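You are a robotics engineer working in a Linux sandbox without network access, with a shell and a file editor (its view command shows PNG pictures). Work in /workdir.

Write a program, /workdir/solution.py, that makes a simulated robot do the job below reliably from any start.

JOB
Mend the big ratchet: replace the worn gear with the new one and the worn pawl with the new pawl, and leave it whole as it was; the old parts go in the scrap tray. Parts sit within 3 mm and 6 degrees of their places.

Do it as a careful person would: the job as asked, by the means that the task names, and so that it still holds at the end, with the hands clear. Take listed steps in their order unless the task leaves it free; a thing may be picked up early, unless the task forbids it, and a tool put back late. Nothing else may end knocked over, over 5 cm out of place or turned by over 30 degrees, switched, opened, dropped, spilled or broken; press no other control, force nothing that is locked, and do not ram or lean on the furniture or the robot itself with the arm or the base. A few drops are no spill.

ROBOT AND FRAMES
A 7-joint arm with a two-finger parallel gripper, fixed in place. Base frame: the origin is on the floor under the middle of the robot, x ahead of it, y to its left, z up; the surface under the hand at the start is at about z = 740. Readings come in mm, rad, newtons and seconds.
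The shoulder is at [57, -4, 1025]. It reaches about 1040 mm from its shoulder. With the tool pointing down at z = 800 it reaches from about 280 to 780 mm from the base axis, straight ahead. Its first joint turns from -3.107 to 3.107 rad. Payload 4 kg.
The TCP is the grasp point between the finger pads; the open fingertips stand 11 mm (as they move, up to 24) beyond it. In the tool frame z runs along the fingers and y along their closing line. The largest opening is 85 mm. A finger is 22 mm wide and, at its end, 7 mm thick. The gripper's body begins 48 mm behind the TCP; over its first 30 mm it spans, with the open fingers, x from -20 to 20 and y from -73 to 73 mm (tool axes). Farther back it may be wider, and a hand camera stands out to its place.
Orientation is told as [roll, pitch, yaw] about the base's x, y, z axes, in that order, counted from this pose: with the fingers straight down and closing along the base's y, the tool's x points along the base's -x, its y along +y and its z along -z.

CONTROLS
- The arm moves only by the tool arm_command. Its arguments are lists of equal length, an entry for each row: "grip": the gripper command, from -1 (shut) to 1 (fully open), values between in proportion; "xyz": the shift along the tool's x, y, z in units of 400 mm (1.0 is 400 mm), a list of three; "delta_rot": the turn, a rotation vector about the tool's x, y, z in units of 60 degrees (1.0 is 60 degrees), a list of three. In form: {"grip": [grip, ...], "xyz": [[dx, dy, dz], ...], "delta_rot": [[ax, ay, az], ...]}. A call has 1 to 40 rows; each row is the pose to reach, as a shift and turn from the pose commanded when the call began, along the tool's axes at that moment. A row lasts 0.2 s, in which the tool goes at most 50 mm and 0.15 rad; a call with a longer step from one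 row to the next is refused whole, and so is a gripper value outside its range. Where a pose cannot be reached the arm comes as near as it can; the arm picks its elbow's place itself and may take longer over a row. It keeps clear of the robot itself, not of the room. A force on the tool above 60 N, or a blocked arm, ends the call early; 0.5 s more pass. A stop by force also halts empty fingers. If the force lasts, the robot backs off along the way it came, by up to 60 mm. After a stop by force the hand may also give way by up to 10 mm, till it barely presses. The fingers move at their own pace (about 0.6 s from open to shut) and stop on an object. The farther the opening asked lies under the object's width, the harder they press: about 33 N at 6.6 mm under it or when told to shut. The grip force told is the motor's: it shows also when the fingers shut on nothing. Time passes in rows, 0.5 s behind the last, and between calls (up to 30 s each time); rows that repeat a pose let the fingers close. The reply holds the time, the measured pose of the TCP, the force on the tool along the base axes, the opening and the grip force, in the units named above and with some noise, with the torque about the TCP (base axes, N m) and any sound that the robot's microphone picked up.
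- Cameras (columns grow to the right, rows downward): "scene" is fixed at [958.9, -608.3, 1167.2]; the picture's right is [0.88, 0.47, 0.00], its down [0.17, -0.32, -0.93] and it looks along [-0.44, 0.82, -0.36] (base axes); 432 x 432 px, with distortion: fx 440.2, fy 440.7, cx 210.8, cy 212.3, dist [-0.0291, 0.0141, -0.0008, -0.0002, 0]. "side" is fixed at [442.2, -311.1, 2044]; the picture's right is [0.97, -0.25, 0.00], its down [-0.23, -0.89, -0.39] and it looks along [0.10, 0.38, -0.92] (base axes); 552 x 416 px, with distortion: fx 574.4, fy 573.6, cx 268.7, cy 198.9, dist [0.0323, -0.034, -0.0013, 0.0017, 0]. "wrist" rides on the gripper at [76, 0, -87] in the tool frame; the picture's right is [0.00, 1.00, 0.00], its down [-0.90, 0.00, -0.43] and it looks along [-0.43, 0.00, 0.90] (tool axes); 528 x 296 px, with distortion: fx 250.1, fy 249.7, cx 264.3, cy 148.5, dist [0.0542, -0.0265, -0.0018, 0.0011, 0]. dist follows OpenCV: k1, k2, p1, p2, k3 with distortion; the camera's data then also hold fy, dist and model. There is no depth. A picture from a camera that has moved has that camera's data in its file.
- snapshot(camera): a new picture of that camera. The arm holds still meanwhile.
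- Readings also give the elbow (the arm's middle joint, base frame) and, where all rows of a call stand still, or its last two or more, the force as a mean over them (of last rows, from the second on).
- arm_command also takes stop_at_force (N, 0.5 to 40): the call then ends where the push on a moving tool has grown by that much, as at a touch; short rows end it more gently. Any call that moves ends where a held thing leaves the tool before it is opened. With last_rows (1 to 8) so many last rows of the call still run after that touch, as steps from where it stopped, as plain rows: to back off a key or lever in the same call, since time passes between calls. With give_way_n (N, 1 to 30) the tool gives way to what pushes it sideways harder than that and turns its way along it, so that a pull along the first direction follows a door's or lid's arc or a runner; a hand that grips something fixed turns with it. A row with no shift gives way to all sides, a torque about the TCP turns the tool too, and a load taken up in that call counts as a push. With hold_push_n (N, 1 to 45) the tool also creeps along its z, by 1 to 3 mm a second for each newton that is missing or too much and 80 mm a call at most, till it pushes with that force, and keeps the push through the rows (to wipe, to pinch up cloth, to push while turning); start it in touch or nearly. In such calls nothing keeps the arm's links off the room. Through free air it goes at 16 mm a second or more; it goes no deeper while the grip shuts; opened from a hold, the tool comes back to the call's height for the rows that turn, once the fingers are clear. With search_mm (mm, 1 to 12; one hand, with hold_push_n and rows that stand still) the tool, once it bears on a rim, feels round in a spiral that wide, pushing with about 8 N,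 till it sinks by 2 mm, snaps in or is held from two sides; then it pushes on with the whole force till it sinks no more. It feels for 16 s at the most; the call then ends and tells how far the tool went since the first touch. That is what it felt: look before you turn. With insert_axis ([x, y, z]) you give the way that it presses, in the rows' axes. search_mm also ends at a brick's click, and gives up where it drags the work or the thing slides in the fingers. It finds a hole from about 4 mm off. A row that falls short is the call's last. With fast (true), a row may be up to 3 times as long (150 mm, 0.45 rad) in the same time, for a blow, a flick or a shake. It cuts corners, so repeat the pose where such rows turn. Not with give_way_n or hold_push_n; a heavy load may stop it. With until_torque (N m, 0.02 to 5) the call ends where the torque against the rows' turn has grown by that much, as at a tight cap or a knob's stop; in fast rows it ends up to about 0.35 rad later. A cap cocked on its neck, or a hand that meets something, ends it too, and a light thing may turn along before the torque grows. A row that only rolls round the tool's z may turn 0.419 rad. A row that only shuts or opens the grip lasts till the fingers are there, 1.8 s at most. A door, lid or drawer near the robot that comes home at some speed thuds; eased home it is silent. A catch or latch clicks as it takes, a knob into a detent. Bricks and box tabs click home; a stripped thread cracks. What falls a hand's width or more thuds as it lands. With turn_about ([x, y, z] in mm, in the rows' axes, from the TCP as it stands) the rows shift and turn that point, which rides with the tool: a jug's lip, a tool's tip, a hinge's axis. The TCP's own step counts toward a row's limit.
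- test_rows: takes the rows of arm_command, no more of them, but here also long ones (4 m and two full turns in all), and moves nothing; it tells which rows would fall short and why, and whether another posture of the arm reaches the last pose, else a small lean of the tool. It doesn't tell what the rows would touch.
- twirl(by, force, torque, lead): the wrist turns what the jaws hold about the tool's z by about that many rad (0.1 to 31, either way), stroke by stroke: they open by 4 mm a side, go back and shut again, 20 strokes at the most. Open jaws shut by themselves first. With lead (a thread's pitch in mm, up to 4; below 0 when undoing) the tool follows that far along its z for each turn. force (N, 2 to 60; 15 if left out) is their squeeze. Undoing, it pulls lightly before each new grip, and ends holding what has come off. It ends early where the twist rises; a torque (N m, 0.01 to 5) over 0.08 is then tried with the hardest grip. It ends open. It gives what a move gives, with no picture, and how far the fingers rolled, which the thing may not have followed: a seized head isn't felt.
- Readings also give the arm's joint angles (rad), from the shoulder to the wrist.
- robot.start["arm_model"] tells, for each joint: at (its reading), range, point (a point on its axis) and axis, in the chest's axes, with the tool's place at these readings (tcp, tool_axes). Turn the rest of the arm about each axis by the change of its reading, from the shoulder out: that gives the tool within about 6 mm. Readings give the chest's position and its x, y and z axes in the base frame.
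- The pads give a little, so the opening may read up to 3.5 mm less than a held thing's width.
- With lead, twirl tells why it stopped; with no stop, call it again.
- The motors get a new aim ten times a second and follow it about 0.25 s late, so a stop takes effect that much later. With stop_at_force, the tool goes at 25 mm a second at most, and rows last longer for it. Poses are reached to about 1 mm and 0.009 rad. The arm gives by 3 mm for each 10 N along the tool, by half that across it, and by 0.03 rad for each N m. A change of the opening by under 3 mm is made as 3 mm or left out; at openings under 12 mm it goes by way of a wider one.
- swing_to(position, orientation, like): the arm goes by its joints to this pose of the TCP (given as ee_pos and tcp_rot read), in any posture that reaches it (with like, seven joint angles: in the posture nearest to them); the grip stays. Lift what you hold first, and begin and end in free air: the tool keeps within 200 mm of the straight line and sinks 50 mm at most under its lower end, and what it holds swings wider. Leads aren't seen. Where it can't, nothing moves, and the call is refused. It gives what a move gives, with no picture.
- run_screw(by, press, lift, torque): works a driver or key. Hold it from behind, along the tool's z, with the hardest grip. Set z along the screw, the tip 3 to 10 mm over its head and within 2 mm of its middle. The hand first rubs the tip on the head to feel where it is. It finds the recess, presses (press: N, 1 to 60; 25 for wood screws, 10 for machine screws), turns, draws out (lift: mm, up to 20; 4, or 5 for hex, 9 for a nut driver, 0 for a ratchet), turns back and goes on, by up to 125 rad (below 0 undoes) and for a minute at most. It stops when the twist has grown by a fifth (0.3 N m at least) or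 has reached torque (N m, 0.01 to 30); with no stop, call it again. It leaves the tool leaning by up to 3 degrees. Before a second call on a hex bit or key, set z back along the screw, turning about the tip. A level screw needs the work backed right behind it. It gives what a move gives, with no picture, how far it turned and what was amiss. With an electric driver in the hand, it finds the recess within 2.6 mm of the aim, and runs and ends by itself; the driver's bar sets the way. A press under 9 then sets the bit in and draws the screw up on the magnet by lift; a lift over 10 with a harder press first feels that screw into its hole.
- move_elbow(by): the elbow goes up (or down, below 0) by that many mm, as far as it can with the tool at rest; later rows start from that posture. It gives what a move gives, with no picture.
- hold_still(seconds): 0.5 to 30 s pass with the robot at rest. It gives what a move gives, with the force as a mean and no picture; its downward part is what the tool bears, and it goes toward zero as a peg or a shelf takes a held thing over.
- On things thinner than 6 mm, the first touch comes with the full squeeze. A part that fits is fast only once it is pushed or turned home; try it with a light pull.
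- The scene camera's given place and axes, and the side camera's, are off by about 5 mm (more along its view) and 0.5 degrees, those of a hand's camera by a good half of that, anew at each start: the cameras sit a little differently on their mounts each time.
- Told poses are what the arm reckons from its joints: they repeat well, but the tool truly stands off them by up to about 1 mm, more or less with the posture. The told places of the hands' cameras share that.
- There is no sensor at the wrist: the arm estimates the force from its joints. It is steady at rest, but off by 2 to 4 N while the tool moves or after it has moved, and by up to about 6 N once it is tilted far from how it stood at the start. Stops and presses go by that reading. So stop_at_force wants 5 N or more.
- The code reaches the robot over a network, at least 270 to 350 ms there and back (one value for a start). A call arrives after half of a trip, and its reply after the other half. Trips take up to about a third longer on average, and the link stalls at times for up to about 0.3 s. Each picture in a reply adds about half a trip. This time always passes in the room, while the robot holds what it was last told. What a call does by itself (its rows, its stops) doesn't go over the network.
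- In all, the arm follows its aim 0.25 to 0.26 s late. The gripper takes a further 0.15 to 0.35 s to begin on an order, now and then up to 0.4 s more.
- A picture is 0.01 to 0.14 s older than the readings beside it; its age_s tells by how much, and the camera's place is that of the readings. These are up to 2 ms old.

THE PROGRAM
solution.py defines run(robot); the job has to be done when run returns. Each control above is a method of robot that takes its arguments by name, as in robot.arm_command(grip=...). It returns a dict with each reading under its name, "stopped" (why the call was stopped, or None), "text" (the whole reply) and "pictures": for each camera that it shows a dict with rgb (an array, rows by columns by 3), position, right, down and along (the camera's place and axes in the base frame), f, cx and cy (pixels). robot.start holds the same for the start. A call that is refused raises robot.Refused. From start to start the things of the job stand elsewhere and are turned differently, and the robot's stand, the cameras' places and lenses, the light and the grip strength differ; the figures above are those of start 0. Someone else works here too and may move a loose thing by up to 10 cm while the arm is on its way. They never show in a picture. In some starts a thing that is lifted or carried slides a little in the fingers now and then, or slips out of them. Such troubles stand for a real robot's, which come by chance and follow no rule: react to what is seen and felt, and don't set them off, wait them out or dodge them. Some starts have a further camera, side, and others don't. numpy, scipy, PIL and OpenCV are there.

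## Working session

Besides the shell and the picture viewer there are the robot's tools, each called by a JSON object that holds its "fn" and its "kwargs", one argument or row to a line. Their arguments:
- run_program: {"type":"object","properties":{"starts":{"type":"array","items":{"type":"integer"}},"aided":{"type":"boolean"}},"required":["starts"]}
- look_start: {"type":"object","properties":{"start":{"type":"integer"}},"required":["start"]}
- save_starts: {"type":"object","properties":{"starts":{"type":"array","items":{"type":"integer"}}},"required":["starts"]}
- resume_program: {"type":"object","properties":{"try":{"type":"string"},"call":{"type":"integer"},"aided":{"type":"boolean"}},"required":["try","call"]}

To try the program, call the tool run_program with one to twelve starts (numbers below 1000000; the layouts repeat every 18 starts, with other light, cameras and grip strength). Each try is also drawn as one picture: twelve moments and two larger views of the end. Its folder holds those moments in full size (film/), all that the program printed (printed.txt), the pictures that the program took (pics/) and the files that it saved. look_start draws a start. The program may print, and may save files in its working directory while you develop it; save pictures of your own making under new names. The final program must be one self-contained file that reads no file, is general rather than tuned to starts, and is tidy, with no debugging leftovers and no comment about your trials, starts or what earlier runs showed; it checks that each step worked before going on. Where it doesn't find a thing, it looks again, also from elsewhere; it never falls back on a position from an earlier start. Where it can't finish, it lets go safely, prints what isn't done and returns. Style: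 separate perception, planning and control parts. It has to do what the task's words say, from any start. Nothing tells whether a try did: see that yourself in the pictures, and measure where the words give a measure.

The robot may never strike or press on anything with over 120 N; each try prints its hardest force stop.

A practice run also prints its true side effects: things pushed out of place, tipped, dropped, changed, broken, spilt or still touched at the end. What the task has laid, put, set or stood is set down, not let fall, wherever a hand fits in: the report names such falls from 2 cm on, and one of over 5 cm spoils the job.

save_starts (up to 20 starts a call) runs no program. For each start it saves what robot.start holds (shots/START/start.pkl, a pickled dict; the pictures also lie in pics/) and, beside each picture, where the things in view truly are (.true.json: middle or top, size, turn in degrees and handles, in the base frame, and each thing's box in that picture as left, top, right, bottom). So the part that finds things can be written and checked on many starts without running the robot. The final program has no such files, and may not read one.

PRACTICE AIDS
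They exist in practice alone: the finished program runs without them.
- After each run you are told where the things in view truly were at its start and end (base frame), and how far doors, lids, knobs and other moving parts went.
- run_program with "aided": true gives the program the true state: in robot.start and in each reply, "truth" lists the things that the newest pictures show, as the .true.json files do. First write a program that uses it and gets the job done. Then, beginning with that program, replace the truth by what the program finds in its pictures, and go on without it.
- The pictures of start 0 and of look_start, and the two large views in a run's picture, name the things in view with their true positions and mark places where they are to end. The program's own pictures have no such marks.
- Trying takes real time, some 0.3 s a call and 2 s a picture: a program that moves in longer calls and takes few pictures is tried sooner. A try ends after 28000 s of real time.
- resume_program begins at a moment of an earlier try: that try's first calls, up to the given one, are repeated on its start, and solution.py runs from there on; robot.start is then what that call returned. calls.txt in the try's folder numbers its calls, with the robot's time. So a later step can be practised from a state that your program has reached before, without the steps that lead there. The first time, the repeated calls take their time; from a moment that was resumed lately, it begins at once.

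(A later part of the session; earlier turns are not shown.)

```bash
cd /workdir; cat $(ls -d runs/*/ | tail -1)log.txt | cut -c1-260
```

```text
#3 t5 head [471.6 171.6 740.0] y-45.2 t0.0 e0.66 c0.74 | 
#7 t17 tray [358.1 252.9 740.0] y132.1 t0.0 e0.82 c0.85 | 
#7 t17 new gear [508.3 452.1 740.0] y78.8 t0.0 e0.52 c0.85 | [626.0 479.2 740.0] y84.6 t0.0 e0.17 c0.93 | [480.2 -95.1 740.0] y60.4 t0.0 e0.12 c1.00 |  TRUE [507.0, 455.0] y-103.0 t0 z[740.0, 790.0]
#7 t17 new pawl [552.7 199.9 740.0] y-146.8 t0.0 e0.47 c0.80 | [473.1 -74.5 740.0] y-13.8 t0.0 e0.18 c1.00 | [249.2 146.1 740.0] y-137.4 t0.0 e0.29 c0.77 |  TRUE [553.0, 202.0] y-145.0 t0 z[740.0, 783.0]
#13 t34 calibrated [469.5 172.9 740.5] y-45.0 t0.0 e0.62 c0.91 | [469.5 172.9 740.5] y-45.0 t0.0 e0.73 c0.90 | [469.5 172.9 740.5] y-45.0 t0.0 e0.71 c0.92 |  mount [-1.86 -1.22 -0.31 -0.26  0.09  0.05]
#16 t41 calibrated [469.5 172.9 739.3] y-45.0 t0.0 e0.62 c0.91 | [469.5 172.9 739.3] y-45.0 t0.0 e0.72 c0.90 | [469.5 172.9 739.3] y-45.0 t0.0 e0.71 c0.92 |  mount [-1.84 -1.65  0.77 -0.24  0.08  0.05]
#21 t48 held cover [469.6 173.0 775.3] y-45.0 t0.0 e0.66 c0.68 | [469.5 172.8 775.0] y-44.9 t0.4 e0.66 c0.68 |  TRUE [479.0, 164.0] y-45.0 t0 z[776.0, 784.0]
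#22   !  ['heard: pop'] [469.0, 172.9, 811.6] 54.8
#23 t52 held cover [469.2 172.8 789.0] y-45.0 t0.0 e0.75 c0.89 | [469.5 172.9 789.0] y-45.1 t1.0 e0.78 c0.89 |  TRUE [479.0, 164.0] y-45.0 t1 z[789.0, 798.0]
#25 t56 held cover [512.4 296.7 765.6] y-45.0 t0.1 e0.81 c0.90 | [512.5 296.4 766.1] y-44.9 t0.9 e0.85 c0.88 |  TRUE [522.0, 287.0] y-45.0 t1 z[765.0, 775.0]
#29 t64 lowered 0.5 
#30 t64 held cover [512.0 296.5 739.8] y-45.0 t0.1 e0.80 c0.92 | [511.7 296.2 740.2] y-44.9 t0.2 e0.82 c0.92 |  TRUE [522.0, 287.0] y-45.0 t0 z[740.0, 748.0]
#37 t78 held worn gear [469.4 172.8 756.3] y-45.0 t0.0 e0.54 c0.76 | [469.7 172.2 756.1] y-45.6 t0.4 e0.54 c0.78 |  TRUE [470.0, 173.0] y-45.0 t0 z[757.0, 807.0]
#39 t81 held worn gear [469.4 173.5 769.9] y-45.0 t0.1 e0.60 c0.90 | [469.7 174.0 773.1] y-45.6 t2.5 e0.64 c0.91 |  TRUE [470.0, 174.0] y-45.0 t0 z[771.0, 821.0]
#41 t86 held worn gear [335.9 233.0 788.4] y-45.0 t0.1 e0.53 c0.94 | [336.6 232.6 786.8] y-44.4 t1.4 e0.57 c0.94 |  TRUE [336.0, 234.0] y-45.0 t0 z[789.0, 839.0]
#42 t86 tray [355.9 252.1 739.3] y139.2 t0.0 e0.58 c0.85 | 
#44 t94 lowered -0.6 
#45 t94 held worn gear [336.1 233.0 743.4] y-45.0 t0.1 e0.52 c0.92 | [337.0 233.4 742.3] y-44.3 t2.4 e0.57 c0.92 |  TRUE [337.0, 234.0] y-45.0 t0 z[744.0, 794.0]
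#52 t107 held worn pawl [493.1 149.9 756.3] y-45.0 t0.0 e0.47 c0.90 | [494.0 149.3 756.2] y-43.7 t2.9 e0.57 c0.94 |  TRUE [492.0, 151.0] y-45.0 t0 z[757.0, 800.0]
#54 t110 held worn pawl [493.4 149.7 770.2] y-45.0 t0.0 e0.53 c0.95 | [493.7 149.3 770.0] y-44.8 t2.5 e0.61 c0.96 |  TRUE [493.0, 151.0] y-45.0 t0 z[771.0, 814.0]
#56 t115 held worn pawl [380.1 273.2 788.1] y-45.0 t0.1 e0.53 c0.91 | [380.0 273.8 791.1] y-43.7 t2.0 e0.56 c0.93 |  TRUE [380.0, 275.0] y-45.0 t0 z[789.0, 832.0]
#57 t115 tray [352.1 253.2 739.3] y130.6 t0.0 e0.53 c0.81 | 
#59 t123 lowered -0.9 
#60 t123 held worn pawl [380.1 273.8 743.1] y-45.0 t0.1 e0.54 c0.86 | [380.3 273.1 744.6] y-44.8 t3.5 e0.65 c0.91 |  TRUE [380.0, 275.0] y-45.0 t0 z[744.0, 787.0]
#66 t135 calibrated [469.5 172.9 739.3] y-45.0 t0.0 e0.62 c0.91 | [469.5 172.9 739.3] y-45.0 t0.0 e0.72 c0.90 | [469.5 172.9 739.3] y-45.0 t0.0 e0.71 c0.92 | [469.5 172.9 739.3] y-45.0 t0.0 e0.74 c0.96 | [469.5 172.9 739.3] y-45.0 t0.0 e0.71 c0.95 |  mount [-1
#68 t138 new pawl [551.7 201.7 739.3] y-145.6 t0.0 e0.59 c0.91 |  TRUE [553.0, 202.0] y-145.0 t0 z[740.0, 783.0]
#72 t146 new pawl [551.3 201.1 739.3] y-145.1 t0.0 e0.55 c0.84 | [551.7 201.2 739.3] y-144.7 t0.0 e0.61 c0.90 | [551.6 201.3 739.3] y-145.1 t0.0 e0.58 c0.87 |  TRUE [553.0, 202.0] y-145.0 t0 z[740.0, 783.0]
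#77 t156 held new pawl [551.4 201.6 739.3] y-145.1 t0.0 e0.43 c0.88 | [551.8 201.3 740.1] y-144.4 t1.1 e0.45 c0.88 |  TRUE [553.0, 202.0] y-145.0 t0 z[740.0, 783.0]
#79 t161 held new pawl [493.0 150.0 791.4] y-45.0 t0.1 e0.32 c0.99 | [492.8 149.7 793.0] y-45.0 t2.0 e0.40 c0.99 |  TRUE [493.0, 151.0] y-45.0 t0 z[793.0, 836.0]
#83 t170 lowered -0.5 
#84 t170 held new pawl [493.0 149.4 755.8] y-45.1 t0.1 e0.22 c1.00 | [493.6 149.0 756.1] y-44.5 t1.8 e0.26 c1.00 |  TRUE [493.0, 150.0] y-45.0 t0 z[757.0, 800.0]
#88 t177 new gear [516.8 432.5 739.3] y6.9 t0.0 e0.01 c0.00 |  TRUE [578.0, 407.0] y-106.0 t0 z[740.0, 790.0]
#92 t184 new gear [577.7 406.9 739.3] y73.3 t0.0 e0.60 c0.95 |  TRUE [578.0, 407.0] y-106.0 t0 z[740.0, 790.0]
#96 t190 new gear [577.9 407.6 739.3] y73.9 t0.0 e0.56 c0.95 | [578.0 407.3 739.3] y73.6 t0.0 e0.59 c0.93 | [577.8 407.3 739.3] y74.1 t0.0 e0.58 c0.94 |  TRUE [578.0, 407.0] y-106.0 t0 z[740.0, 790.0]
#103 t203 held new gear [577.8 407.1 739.3] y74.1 t0.0 e0.50 c0.98 | [577.7 407.4 739.8] y74.5 t1.1 e0.50 c0.98 |  TRUE [577.0, 406.0] y-106.0 t0 z[740.0, 790.0]
#105 t209 held new gear [469.9 172.8 815.4] y45.3 t0.2 e0.37 c0.95 | [469.5 173.2 812.6] y45.5 t0.7 e0.55 c0.99 |  TRUE [470.0, 174.0] y-135.0 t0 z[814.0, 864.0]
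#109 t219 lowered 2.8 
#110 t219 held new gear [469.1 172.7 759.1] y45.3 t0.2 e0.21 c0.98 | [469.1 172.6 756.6] y45.1 t0.5 e0.36 c1.00 |  TRUE [470.0, 173.0] y-135.0 t0 z[757.0, 807.0]
#114 t226 cover [512.6 295.6 739.3] y-44.9 t0.0 e0.90 c0.94 |  TRUE [522.0, 287.0] y-45.0 t0 z[740.0, 748.0]
#118 t232 cover [512.5 295.6 739.3] y-45.1 t0.0 e0.90 c0.94 | [512.7 295.4 739.3] y-44.9 t0.0 e0.86 c0.92 | [512.6 295.5 739.3] y-44.9 t0.0 e0.89 c0.94 |  TRUE [522.0, 287.0] y-45.0 t0 z[740.0, 748.0]
#123 t240 held cover [512.8 295.8 739.3] y-44.9 t0.0 e0.79 c0.92 | [512.3 295.6 740.2] y-45.1 t0.7 e0.82 c0.91 |  TRUE [522.0, 287.0] y-45.0 t0 z[740.0, 748.0]
#124   ! stopped in row 5: the held thing left the tool; the commanded pose is now the measured one [] [511.7, 292.5, 792.6] 21.1
#124 t242 setback the arm was stopped: stopped in row 5: the held thing left the tool; the commanded pose is now the measured one 
#126 t245 cover [512.4 296.6 739.3] y-44.2 t0.0 e0.91 c0.94 |  TRUE [522.0, 287.0] y-45.0 t0 z[740.0, 748.0]
#130 t251 cover [512.4 296.2 739.3] y-44.6 t0.0 e0.90 c0.95 | [512.4 296.0 739.3] y-44.6 t0.0 e0.86 c0.92 | [512.4 296.3 739.3] y-44.4 t0.0 e0.88 c0.94 |  TRUE [522.0, 287.0] y-45.0 t0 z[740.0, 748.0]
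#136 t260 held cover [512.8 296.7 739.3] y-44.4 t0.0 e0.76 c0.91 | [512.4 296.6 740.3] y-44.9 t0.1 e0.82 c0.91 |  TRUE [522.0, 288.0] y-45.0 t0 z[740.0, 748.0]
#138 t265 held cover [469.4 172.7 822.4] y-44.9 t0.4 e0.81 c0.93 | [469.2 173.1 822.8] y-45.3 t0.6 e0.81 c0.93 |  TRUE [479.0, 164.0] y-45.0 t0 z[823.0, 831.0]
#140 t272 lowered 0.4 
#141 t272 held cover [469.8 173.0 775.7] y-44.9 t0.1 e0.58 c0.94 | [469.7 172.6 776.3] y-45.2 t0.6 e0.59 c0.93 |  TRUE [479.0, 164.0] y-45.0 t0 z[777.0, 785.0]
#146 t282 press 1.2 3.0 34.3  
#147 t283 press 1.1 6.4 34.3  
#148 t284 press 1.0 12.1 34.3  
#149 t286 press 0.6 16.4 34.6  
#150   !  ['heard: snap'] [476.9, 167.2, 807.0] 35.6
#150 t288 press -0.3 19.8 35.6 heard: snap 
#153 END
```

```bash
cd /workdir && ls && wc -l src/* && cat build.sh && cat src/s0_head.py src/s1_geometry.py
```

```text
__pycache__
a.png
b.png
build.sh
dev
m_scene.png
m_side.png
m_wrist.png
pics
runs
shots
solution.py
src
start0
tab.py
   14 src/s0_head.py
  321 src/s1_geometry.py
  301 src/s2_perception.py
  177 src/s3_planning.py
  105 src/s4_control.py
  269 src/s5_job.py
 1187 total
#!/bin/bash
cd /workdir; if [ "$1" = final ]; then cat src/s*.py > solution.py; else cat src/s*.py dev/hook.py "$@" > solution.py; fi; python3 -m py_compile solution.py
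"""Mend the big ratchet: swap its worn gear and pawl for the new ones and close it again.

The order is that of the leaflet: cover, gear and pawl out; pawl, gear and cover in.
Lengths are in mm and angles in rad. A pose is a 4 x 4 matrix in the base frame.
The parts of this file: geometry, perception, planning, control, and the job itself.
"""
from dataclasses import dataclass

import cv2
import numpy as np
from scipy import ndimage
from scipy.spatial import cKDTree
from scipy.spatial.transform import Rotation


# ======================================================================================
# Geometry: poses, the hand, and the shapes of the things
# ======================================================================================

UP = np.array([0.0, 0.0, 1.0])
FINGERS_DOWN = np.diag([-1.0, 1.0, -1.0])
CAMERA_IN_TOOL = np.array([76.0, 0.0, -87.0])
FULL_OPENING = 85.0
BENCH_HEIGHT = 740.0        # as told; the job measures it by touch

# In the ratchet's frame the origin is on the bench under the gear, x along the handle.
POCKET_FLOOR = 17.0
HOUSING_TOP = 36.0
COVER_THICKNESS = 8.0
PAWL_OFFSET = 33.0
TRAY_FLOOR = 4.0


def pose(position=(0.0, 0.0, 0.0), yaw=0.0, pitch=0.0, roll=0.0):
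    result = np.eye(4)
    result[:3, :3] = Rotation.from_euler("xyz", [roll, pitch, yaw]).as_matrix()
    result[:3, 3] = position
    return result


def tool_pose(position, yaw, pitch=0.0, roll=0.0):
    """The pose of the TCP, with the angles counted from fingers straight down."""
    result = pose(position, yaw, pitch, roll)
    result[:3, :3] = result[:3, :3] @ FINGERS_DOWN
    return result


def twisted(start, twist):
    """A pose shifted by twist[:3] and turned about its origin by twist[3:], in base axes."""
    result = start.copy()
    result[:3, :3] = Rotation.from_rotvec(twist[3:]).as_matrix() @ start[:3, :3]
    result[:3, 3] += twist[:3]
    return result


def raised(start, by):
    return pose(by * UP) @ start


def at_height(start, z):
    return raised(start, z - start[2, 3])


def apply(frame, points):
    return np.asarray(points, float) @ frame[:3, :3].T + frame[:3, 3]


def yaw_of(frame):
    """The turn about the vertical, read from the y axis, which a tool's pitch leaves level."""
    return float(np.arctan2(-frame[0, 1], frame[1, 1]))


def tilt_of(frame):
    return float(np.arccos(np.clip(frame[2, 2], -1.0, 1.0)))


def wrapped(angle):
    return (angle + np.pi) % (2 * np.pi) - np.pi


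def heading(angle):
    return np.array([np.cos(angle), np.sin(angle), 0.0])


def gap(one, other):
    """The level distance between two poses."""
    return float(np.linalg.norm(one[:2, 3] - other[:2, 3]))


def finger_reach(opening):
    """How far the fingertips stand beyond the TCP; they swing on parallel links."""
    link, spread = 57.5, 37.0
    swing = spread - (FULL_OPENING - opening) / 2
    return 11.7 + np.sqrt(link ** 2 - swing ** 2) - np.sqrt(link ** 2 - spread ** 2)


def finger_boxes(opening):
    """Pads, knuckles and links as (lowest corner, highest corner) in the tool frame."""
    half, tip = opening / 2, finger_reach(opening)
    one_side = [((-11, half, tip - 38), (11, half + 7, tip)),
                ((-8, half, tip - 38), (8, half + 13, tip - 4)),
                ((-14, half, tip - 58), (14, half + 16, tip - 33)),
                ((-19, half / 2, -78), (19, half + 12, tip - 52)),
                ((-8, half, -78), (8, half + 32, tip - 50))]
    mirror = np.array([1, -1, 1])
    return [(np.array(a) * flip, np.array(b) * flip) for a, b in one_side for flip in (1, mirror)]


def box_points(corner, opposite, spacing):
    axes = [np.linspace(a, b, int(abs(b - a) / spacing) + 2) for a, b in zip(corner, opposite)]
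    return np.stack(np.meshgrid(*axes), -1).reshape(-1, 3)


def hand_points(opening):
    """Points that fill the fingers, the gripper's body and the camera, in the tool frame."""
    body = [((-38, -38, -170), (38, 38, -78)), ((50, -22, -180), (100, 22, -68))]
    return np.vstack([box_points(a, b, 7.0) for a, b in finger_boxes(opening)]
                     + [box_points(a, b, 16.0) for a, b in body])


def circle(radius, x=0.0, corners=40):
    angles = np.linspace(0, 2 * np.pi, corners, endpoint=False)
    return np.column_stack([x + radius * np.cos(angles), radius * np.sin(angles)])


def rectangle(x_low, x_high, half_width):
    return mirrored([(x_high, half_width), (x_low, half_width)])


def mirrored(upper_half):
    """A counter-clockwise outline from its half above the x axis, given from right to left."""
    half = np.array(upper_half, float)
    return np.vstack([half, half[::-1] * [1, -1]])


def hull(*outlines):
    return cv2.convexHull(np.vstack(outlines).astype(np.float32))[:, 0].astype(float)


def along_outline(outline, spacing):
    """Evenly spaced points of a closed outline, with its direction there."""
    sides = np.roll(outline, -1, 0) - outline
    lengths = np.linalg.norm(sides, axis=1)
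    starts = np.cumsum(lengths) - lengths
    count = max(8, int(lengths.sum() / spacing))
    way = (np.arange(count) + 0.5) * lengths.sum() / count
    side = np.searchsorted(starts, way) - 1
    directions = sides[side] / lengths[side, None]
    return outline[side] + directions * (way - starts[side])[:, None], directions


def on_level(points, z):
    return np.column_stack([points, np.full(len(points), float(z))])


def inside(outline, points):
    contour = outline.astype(np.float32)
    return np.array([cv2.pointPolygonTest(contour, (x, y), False) > 0
                     for x, y in points.tolist()], bool)


@dataclass
class Prism:
    """An upright convex block; holes are outlines in its top and bottom."""
    outline: np.ndarray
    low: float
    high: float
    colour: str
    holes: tuple = ()

    def side_normals(self):
        sides = np.roll(self.outline, -1, 0) - self.outline
        return on_level(sides[:, ::-1] * [1, -1] / np.linalg.norm(sides, axis=1)[:, None], 0)

    def hides(self, points, eye):
        """Which lines of sight from the points to the eye pass through the block."""
        normals = np.vstack([self.side_normals(), UP, -UP])
        limits = np.r_[np.sum(normals[:-2, :2] * self.outline, 1), self.high, -self.low] - 0.25
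        beyond = points @ normals.T - limits
        rate = (eye - points) @ normals.T
        rate[np.abs(rate) < 1e-9] = 1e-9
        crossing = -beyond / rate
        enters = np.where(rate < 0, crossing, 0.0).max(1)
        leaves = np.where(rate > 0, crossing, 1.0).min(1)
        return np.maximum(enters, 0.0) < leaves

    def face_points(self, spacing):
        """Points on all faces, and the outward normals there."""
        low, high = self.outline.min(0), self.outline.max(0)
        grid = np.mgrid[low[0] + spacing / 2:high[0]:spacing, low[1] + spacing / 2:high[1]:spacing]
        flat = grid.reshape(2, -1).T
        flat = flat[inside(self.outline, flat)]
        for hole in self.holes:
            flat = flat[~inside(hole, flat)]
        points = [on_level(flat, self.high), on_level(flat, self.low)]
        normals = [np.tile(UP, (len(flat), 1)), np.tile(-UP, (len(flat), 1))]
        rim, directions = along_outline(self.outline, spacing)
        for z in self.levels(spacing):
            points.append(on_level(rim, z))
            normals.append(on_level(directions[:, ::-1] * [1, -1], 0))
        return np.vstack(points), np.vstack(normals)

    def rim_points(self, spacing):
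        """Points on the level edges, and the directions of the edges there."""
        rims = [(self.outline, self.high), (self.outline, self.low)]
        rims += [(hole, z) for hole in self.holes for z in (self.high, self.low)]
        samples = [(along_outline(outline, spacing), z) for outline, z in rims]
        return (np.vstack([on_level(points, z) for (points, _), z in samples]),
                np.vstack([on_level(directions, 0) for (_, directions), _ in samples]))

    def flank_points(self, eye, spacing):
        """Points on the upright edges that bound the block as seen from the eye."""
        facing = np.sum(self.side_normals()[:, :2] * (eye[:2] - self.outline), 1) > 0
        corners = self.outline[facing != np.roll(facing, 1)]
        return np.vstack([on_level(corners, z) for z in self.levels(spacing)])

    def levels(self, spacing):
        count = max(1, int((self.high - self.low) / spacing))
        return self.low + (np.arange(count) + 0.5) * (self.high - self.low) / count

    def placed(self, x, z):
        shift = np.array([x, 0.0])
        return Prism(self.outline + shift, self.low + z, self.high + z, self.colour,
                     tuple(hole + shift for hole in self.holes))


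class Shape:
    """A rigid thing made of prisms, with sample points on its edges and faces."""

    def __init__(self, prisms, spacing=1.5):
        self.prisms, self.spacing = prisms, spacing
        rims = [prism.rim_points(spacing) for prism in prisms]
        faces = [prism.face_points(1.5 * spacing) for prism in prisms]
        self.rims, self.rim_directions = (np.vstack(part) for part in zip(*rims))
        self.faces, self.normals = (np.vstack(part) for part in zip(*faces))
        self.colours = np.concatenate([[prism.colour] * len(points)
                                       for prism, (points, _) in zip(prisms, faces)])
        self.height = max(prism.high for prism in prisms)

    def in_sight(self, points, eye):
        return ~np.any([prism.hides(points, eye) for prism in self.prisms], axis=0)

    def edges_seen(self, placed, eye):
        """The edge points that an eye sees and their directions, in the shape's frame."""
        eye = apply(np.linalg.inv(placed), eye)
        flanks = np.vstack([prism.flank_points(eye, self.spacing) for prism in self.prisms])
        points = np.vstack([self.rims, flanks])
        directions = np.vstack([self.rim_directions, np.tile(UP, (len(flanks), 1))])
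        seen = self.in_sight(points, eye)
        return points[seen], directions[seen]

    def faces_seen(self, placed, eye):
        """Face points whose colour can be foretold: points, colours and apparent areas.

        Steel looks grey only where it mirrors the room; elsewhere it mirrors the bench.
        """
        eye = apply(np.linalg.inv(placed), eye)
        rays = (eye - self.faces) / np.linalg.norm(eye - self.faces, axis=1)[:, None]
        facing = np.sum(rays * self.normals, 1)
        mirrored_up = (2 * facing[:, None] * self.normals - rays) @ placed[2, :3]
        told = (facing > 0.1) & (self.colours != "wood")
        told &= (self.colours != "grey") | (mirrored_up > 0.2)
        told[told] = self.in_sight(self.faces[told], eye)
        return self.faces[told], self.colours[told], facing[told]


def gear_prisms(colour):
    return [Prism(circle(18.3), 0, 19, colour), Prism(circle(13.9), 19, 27, colour),
            Prism(rectangle(-9.4, 9.4, 9.4), 27, 50, colour)]


def pawl_prisms(colour):
    body = mirrored([(9.4, 4.1), (4.0, 9.0), (-11.0, 12.0)])
    return [Prism(body, 0, 19, colour), Prism(circle(5.8, corners=20), 19, 43, colour)]


HEAD_OUTLINE = hull(circle(27.3), circle(18.3, 35.0))
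POCKET_OUTLINE = mirrored([(42.9, 4.6), (37.4, 9.5), (20.6, 12.6)]
                          + [19.7 * heading(a)[:2] for a in np.linspace(0.55, 3.07, 20)])
COVER_PRISM = Prism(HEAD_OUTLINE, 0, COVER_THICKNESS, "grey",
                    (circle(14.6), circle(7.4, PAWL_OFFSET, 24)))
BLOCK_PRISM = Prism(rectangle(-34.5, 62.5, 35.5), 0, 12, "wood")
HOUSING_PRISM = Prism(HEAD_OUTLINE, 12, HOUSING_TOP, "grey", (POCKET_OUTLINE,))
HANDLE_PRISMS = [Prism(rectangle(54, 310, 11), 13, 35, "grey"),
                 Prism(rectangle(310, 442, 14), 10, 38, "grey"),
                 Prism(rectangle(114, 146, 40), 0, 22, "wood"),
                 Prism(rectangle(244, 276, 40), 0, 22, "wood")]


def closed_head_prisms(colour):
    square, pin = gear_prisms(colour)[2], pawl_prisms(colour)[1]
    return [BLOCK_PRISM, HOUSING_PRISM, COVER_PRISM.placed(0, HOUSING_TOP),
            square.placed(0, POCKET_FLOOR), pin.placed(PAWL_OFFSET, POCKET_FLOOR)]


WORN_HEAD = Shape(closed_head_prisms("rust"))
MENDED_HEAD = Shape(closed_head_prisms("grey"))
EMPTY_HEAD = Shape([BLOCK_PRISM, HOUSING_PRISM])
RATCHET = Shape([BLOCK_PRISM, HOUSING_PRISM] + HANDLE_PRISMS, 4.0)
TRAY = Shape([Prism(rectangle(-61.5, 61.5, 74), 0, 32, "red")], 5.0)



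@dataclass(eq=False)
class Part:
    """A loose part of the ratchet, and how it is held and seated."""
    name: str
    shape: Shape
    colour: str
    seat: np.ndarray        # its pose in the ratchet's frame
    width: float            # between the pads
    tip_height: float       # of the fingertips over its foot
    grip_turns: int         # into how many even turns about its axis the grips fall
    symmetry: int           # how often it looks the same in a full turn

    @property
    def radius(self):
        return float(np.linalg.norm(self.shape.rims[:, :2], axis=1).max())


def gear(name, colour):
    return Part(name, Shape(gear_prisms(colour), 1.3), colour, pose([0, 0, POCKET_FLOOR]),
                width=19.0, tip_height=29.0, grip_turns=4, symmetry=4)


def pawl(name, colour):
    return Part(name, Shape(pawl_prisms(colour), 1.0), colour, pose([PAWL_OFFSET, 0, POCKET_FLOOR]),
                width=12.0, tip_height=21.0, grip_turns=12, symmetry=1)


WORN_GEAR, NEW_GEAR = gear("worn gear", "rust"), gear("new gear", "grey")
WORN_PAWL, NEW_PAWL = pawl("worn pawl", "rust"), pawl("new pawl", "grey")
COVER = Part("cover", Shape([COVER_PRISM]), "grey", pose([0, 0, HOUSING_TOP]),
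             width=55.0, tip_height=1.5, grip_turns=2, symmetry=1)
```

```bash
cd /workdir && cat src/s2_perception.py
```

```text
# ======================================================================================
# Perception: colour classes, and fitting the shapes to pictures
# ======================================================================================

# Log colour ratios (red to green, green to blue) counted from those of the bench's wood.
# They change little with shadow, exposure or a camera's colour cast.
PALETTE = {"wood": (0.01, 0.01), "grey": (-0.18, -0.31), "cloth": (-0.2, -0.05),
           "rust": (0.25, 0.02), "red": (0.7, -0.25)}


def colour_shares(rgb):
    """For each colour of the palette, how much each pixel has of it (0 to 1)."""
    logs = np.log(cv2.GaussianBlur(rgb.astype(np.float32), (0, 0), 0.9) + 5.0)
    warmth, yellowness = logs[..., 0] - logs[..., 1], logs[..., 1] - logs[..., 2]
    wood = (warmth > 0.03) & (warmth < 0.3) & (yellowness > 0.2) & (logs[..., 1] > 3.8)
    reference = [np.median(ratio[wood]) if wood.sum() > 500 else usual
                 for ratio, usual in ((warmth, 0.15), (yellowness, 0.35))]
    distances = np.stack([np.hypot(warmth - reference[0] - a, yellowness - reference[1] - b)
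                          for a, b in PALETTE.values()])
    distances[list(PALETTE).index("cloth")] += 0.04
    weights = np.exp((distances.min(0) - distances) / 0.04)
    return dict(zip(PALETTE, (weights / weights.sum(0)).astype(np.float32)))


def sample(image, pixels):
    """An image's values at any array of (column, row) places, interpolated."""
    flat = pixels.reshape(-1, 2).astype(np.float32)
    width = 4096
    padded = np.zeros((-(-max(len(flat), 1) // width) * width, 2), np.float32)
    padded[:len(flat)] = flat
    values = cv2.remap(image, padded.reshape(-1, width, 2), None, cv2.INTER_LINEAR)
    return values.reshape(len(padded), -1)[:len(flat)].reshape(pixels.shape[:-1] + image.shape[2:])


class View:
    """One picture with its camera, its colours and its edges.

    mount is a twist in the camera's axes that corrects its told pose. It is shared by all
    views of a camera. tool and opening, if given, tell where the fingers cover the picture.
    """

    def __init__(self, picture, mount, tool=None, opening=None):
        self.told = np.eye(4)
        self.told[:3] = np.column_stack([picture[key] for key in
                                         ("right", "down", "along", "position")])
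        self.mount, self.tool = mount, tool
        self.focal = np.array([picture["f"], picture.get("fy", picture["f"])], float)
        self.centre = np.array([picture["cx"], picture["cy"]], float)
        self.distortion = np.array(picture.get("dist", np.zeros(5)), float)
        self.colours = colour_shares(picture["rgb"])
        self.measure_edges(picture["rgb"])
        self.usable = np.zeros(picture["rgb"].shape[:2], np.float32)
        self.usable[2:-2, 2:-2] = 1
        if tool is not None:
            self.mask_fingers(opening)

    def measure_edges(self, rgb):
        logs = cv2.GaussianBlur(np.log(rgb.astype(np.float32) + 16.0), (0, 0), 0.7)
        red, green, blue = cv2.split(logs)
        channels = cv2.merge([logs.mean(2), 1.5 * (red - green), 1.5 * (green - blue)])
        self.slope_x = cv2.Scharr(channels, cv2.CV_32F, 1, 0) / 32
        self.slope_y = cv2.Scharr(channels, cv2.CV_32F, 0, 1) / 32
        xx, yy = (self.slope_x ** 2).sum(2), (self.slope_y ** 2).sum(2)
        xy = (self.slope_x * self.slope_y).sum(2)
        # The edges' directions as doubled angles, so that their polarity does not count.
        field = cv2.merge([xx - yy, 2 * xy]) / (xx + yy + 0.04 ** 2)[..., None]
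        self.edge_field = cv2.GaussianBlur(field, (0, 0), 0.8)

    def mask_fingers(self, opening):
        fingers = np.zeros(self.usable.shape, np.uint8)
        for corner, opposite in finger_boxes(opening):
            self.paint(fingers, apply(self.tool, box_points(corner, opposite, 6.0)))
        self.usable[cv2.dilate(fingers, np.ones((5, 5), np.uint8)) > 0] = 0

    def paint(self, mask, points):
        """Mark in a mask what a convex body with these points covers."""
        pixels, ahead = self.project(points)
        if ahead.sum() > 2:
            cv2.fillConvexPoly(mask, cv2.convexHull(pixels[ahead].round().astype(np.int32)), 1)

    def frame(self, mount=None):
        return self.told @ twisted(np.eye(4), self.mount if mount is None else mount)

    @property
    def eye(self):
        return self.frame()[:3, 3]

    def project(self, points, mount=None):
        """The pixels of points, and which of the points lie in front of the lens."""
        local = apply(np.linalg.inv(self.frame(mount)), points)
        flat = local[..., :2] / np.maximum(local[..., 2:], 1.0)
        ahead = (local[..., 2] > 1.0) & (np.abs(flat).max(-1) < 1.4)
        x, y = np.moveaxis(np.clip(flat, -1.4, 1.4), -1, 0)
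        k1, k2, p1, p2, k3 = self.distortion
        r2 = x * x + y * y
        radial = 1 + np.minimum(r2, 2.0) * (k1 + np.minimum(r2, 2.0) * (k2 + r2 * k3))
        bent = np.stack([x * radial + 2 * p1 * x * y + p2 * (r2 + 2 * x * x),
                         y * radial + p1 * (r2 + 2 * y * y) + 2 * p2 * x * y], -1)
        return bent * self.focal + self.centre, ahead

    def shows(self, points):
        pixels, ahead = self.project(points)
        return ahead & (sample(self.usable, pixels) > 0.9)

    def point_at(self, pixel, z):
        """The point at height z that a pixel shows."""
        flat = (np.array([[pixel]], float) - self.centre) / self.focal
        ray = self.frame()[:3, :3] @ np.r_[cv2.undistortPoints(flat, np.eye(3),
                                                               self.distortion)[0, 0], 1.0]
        return self.eye + ray * (z - self.eye[2]) / min(ray[2], -1e-3)

    def blobs(self, colour, z, smallest, largest, known=()):
        """Patches of a colour taken to lie at height z, as (middle, area in square mm).

        known holds pairs of a shape and its pose; what they cover is left out.
        """
        covered = np.zeros(self.usable.shape, np.uint8)
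        for shape, placed in known:
            for prism in shape.prisms:
                self.paint(covered, apply(placed, prism.rim_points(4.0)[0]))
        covered = cv2.dilate(covered, np.ones((5, 5), np.uint8))
        mask = ((self.colours[colour] * self.usable > 0.5) & (covered == 0)).astype(np.uint8)
        mask = cv2.morphologyEx(mask, cv2.MORPH_CLOSE, np.ones((3, 3), np.uint8))
        _, _, stats, middles = cv2.connectedComponentsWithStats(mask)
        found = []
        for pixels, middle in zip(stats[1:, cv2.CC_STAT_AREA], middles[1:]):
            if pixels >= 6:
                point, right, below = (self.point_at(middle + step, z)
                                       for step in ((0, 0), (1, 0), (0, 1)))
                area = pixels * abs(np.cross(right - point, below - point)[2])
                if smallest <= area <= largest:
                    found.append((point, area))
        return found

    def edges_of(self, shape, placed):
        """A shape's edge points in this picture: own frame, pixels, unit normals."""
        points, directions = shape.edges_seen(placed, self.eye)
        pixels = self.project(apply(placed, points))[0]
        tangents = self.project(apply(placed, points + 0.1 * directions))[0] - pixels
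        lengths = np.linalg.norm(tangents, axis=1)
        keep = self.shows(apply(placed, points)) & (lengths > 0.35 * np.median(lengths))
        return points[keep], pixels[keep], (tangents[:, ::-1] * [1, -1])[keep] / lengths[keep, None]

    def nearest_edges(self, pixels, normals, reach):
        """Along each normal, the offset (px) of the likeliest edge and the trust in it."""
        steps = np.arange(-reach - 1, reach + 1.01, 0.5)
        places = pixels[:, None] + steps[None, :, None] * normals[:, None]
        slope_x, slope_y = sample(self.slope_x, places), sample(self.slope_y, places)
        nx, ny = normals[:, 0, None, None], normals[:, 1, None, None]
        across = np.linalg.norm(slope_x * nx + slope_y * ny, axis=2)
        along = np.linalg.norm(slope_x * ny - slope_y * nx, axis=2)
        before, middle, after = across[:, :-2], across[:, 1:-1], across[:, 2:]
        peaks = (middle >= before) & (middle > after) & (middle > 1.2 * along[:, 1:-1])
        strength = peaks * middle ** 2 / (middle ** 2 + 0.04 ** 2)
        best = np.argmax(strength * np.exp(-(steps[1:-1] / reach) ** 2), axis=1)
        before, middle, after, strength = (values[np.arange(len(best)), best]
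                                           for values in (before, middle, after, strength))
        between = 0.25 * (after - before) / np.maximum(2 * middle - before - after, 1e-6)
        return steps[1:-1][best] + np.clip(between, -0.5, 0.5), strength


def match_scores(shape, placed, views, shifts):
    """How well a shape's edges and colours match the views, for each shift of its pose."""
    edge_sum, colour_sum = np.zeros(len(shifts)), np.zeros(len(shifts))
    edge_count = colour_area = 0.0
    for view in views:
        points, pixels, normals = view.edges_of(shape, placed)
        field = sample(view.edge_field, shifted_pixels(view, apply(placed, points), shifts))
        doubled = np.column_stack([normals[:, 0] ** 2 - normals[:, 1] ** 2,
                                   2 * normals[:, 0] * normals[:, 1]])
        edge_sum += np.einsum("snk,nk->s", field, doubled)
        edge_count += len(points)
        points, colours, areas = shape.faces_seen(placed, view.eye)
        points = apply(placed, points)
        shown = view.shows(points)
        for colour in np.unique(colours[shown]):
            chosen = shown & (colours == colour)
            shares = sample(view.colours[colour], shifted_pixels(view, points[chosen], shifts))
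            colour_sum += shares @ areas[chosen]
            colour_area += areas[chosen].sum()
    return edge_sum / max(edge_count, 40.0), colour_sum / max(colour_area, 15.0)


def shifted_pixels(view, points, shifts):
    pixels = view.project(points)[0]
    rates = np.stack([view.project(points + step)[0] - pixels for step in np.eye(3)])
    return pixels.astype(np.float32) + np.tensordot(shifts.astype(np.float32),
                                                    rates.astype(np.float32), 1)


@dataclass
class Fit:
    """A pose found for a shape, and how well edges and colours bear it out (0 to 1)."""
    pose: np.ndarray
    edges: float
    colour: float

    @property
    def score(self):
        return self.edges + 0.5 * self.colour


def rated(shape, placed, views):
    edges, colour = match_scores(shape, placed, views, np.zeros((1, 3)))
    return Fit(placed, float(edges[0]), float(colour[0]))


def level_shifts(radius, step):
    line = np.arange(-np.ceil(radius / step), np.ceil(radius / step) + 1) * step
    shifts = on_level(np.stack(np.meshgrid(line, line), -1).reshape(-1, 2), 0)
    return shifts[np.linalg.norm(shifts, axis=1) <= radius + 0.01]


def search(shape, guesses, views, shifts):
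    """The best shift for each guessed pose, the best matches first."""
    fits = []
    for guess in guesses:
        edges, colour = match_scores(shape, guess, views, shifts)
        best = int(np.argmax(edges + 0.5 * colour))
        fits.append(Fit(pose(shifts[best]) @ guess, float(edges[best]), float(colour[best])))
    return sorted(fits, key=lambda fit: -fit.score)


ON_A_LEVEL = np.array([10.0, 10.0, 0.0, 0.0, 0.0, 0.3])
MOUNT_PLAY = np.array([3.0, 3.0, 3.0, 0.005, 0.005, 0.005])


def align(sightings, start, play, mount_play=np.zeros(6), reaches=(3.0, 2.0, 1.5, 1.5)):
    """Move a pose, and the camera's mount if it has play, until the edges lie on the pictures'.

    sightings are pairs of a shape and a view. The plays are the expected errors of the six
    parts of each twist; a part without play stays as it is. Returns the pose and the mount.
    """
    plays = np.r_[play, mount_play]
    free = np.flatnonzero(plays)
    state = np.r_[np.zeros(6), sightings[0][1].mount]
    for reach in reaches:
        placed = twisted(start, state[:6])
        rows, misses = [np.diag(1 / plays[free])], [-state[free] / plays[free]]
        for shape, view in sightings:
            points, _, normals = view.edges_of(shape, placed)

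            def pixels_at(values):
                return view.project(apply(twisted(start, values[:6]), points), values[6:])[0]

            pixels = pixels_at(state)
            offsets, trust = view.nearest_edges(pixels, normals, reach)
            rates = np.column_stack([
                np.sum((pixels_at(state + 0.01 * plays * (np.arange(12) == i)) - pixels) * normals, 1)
                / (0.01 * plays[i]) for i in free])
            weights = np.sqrt(trust / (1 + (2 * offsets / reach) ** 2) * 60 / max(len(points), 60))
            rows.append(rates * weights[:, None])
            misses.append(offsets * weights)
        state[free] += np.linalg.lstsq(np.vstack(rows), np.concatenate(misses), rcond=None)[0]
    return twisted(start, state[:6]), state[6:]


def refined(shape, start, views, play=ON_A_LEVEL):
    return rated(shape, align([(shape, view) for view in views], start, play)[0], views)


def locate(shape, guesses, views, shifts, play=ON_A_LEVEL, tries=3):
    """The best fit of a shape near any of the guessed poses."""
    rough = search(shape, guesses, views, shifts)[:tries]
    return max((refined(shape, fit.pose, views, play) for fit in rough), key=lambda fit: fit.score)


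def turns_of(start, count, sweep=2 * np.pi):
    """A pose turned about the vertical through its origin, in even steps."""
    return [twisted(start, np.r_[np.zeros(5), sweep * i / count]) for i in range(count)]



def find_head(views, bench):
    """The ratchet's head among the rust-coloured patches of wide views, or None."""
    fits = [locate(WORN_HEAD, turns_of(pose([*point[:2], bench]), 24), views,
                   level_shifts(24, 3), tries=2)
            for point, _ in views[-1].blobs("rust", bench + 55, 150, 3000)]
    best = max(fits, key=lambda fit: fit.score, default=None)
    return best if best and best.edges > 0.25 and best.colour > 0.55 else None


def find_tray(view, bench):
    """The scrap tray among the red patches of a view, or None."""
    fits = [locate(TRAY, turns_of(pose([*point[:2], bench]), 18, np.pi), [view],
                   level_shifts(48, 4), tries=2)
            for point, _ in view.blobs("red", bench + 15, 5000, 60000)]
    best = max(fits, key=lambda fit: fit.score, default=None)
    return best if best and best.edges > 0.25 and best.colour > 0.6 else None


def standing_poses(part, point, floor):
    return turns_of(pose([*point[:2], floor]), 36 // part.symmetry, 2 * np.pi / part.symmetry)


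def bare_bench(views, points):
    """At which points of the bench's plane any of the views sees wood."""
    return np.any([view.shows(points) & (sample(view.colours["wood"], view.project(points)[0]) > 0.6)
                   for view in views], axis=0)
```

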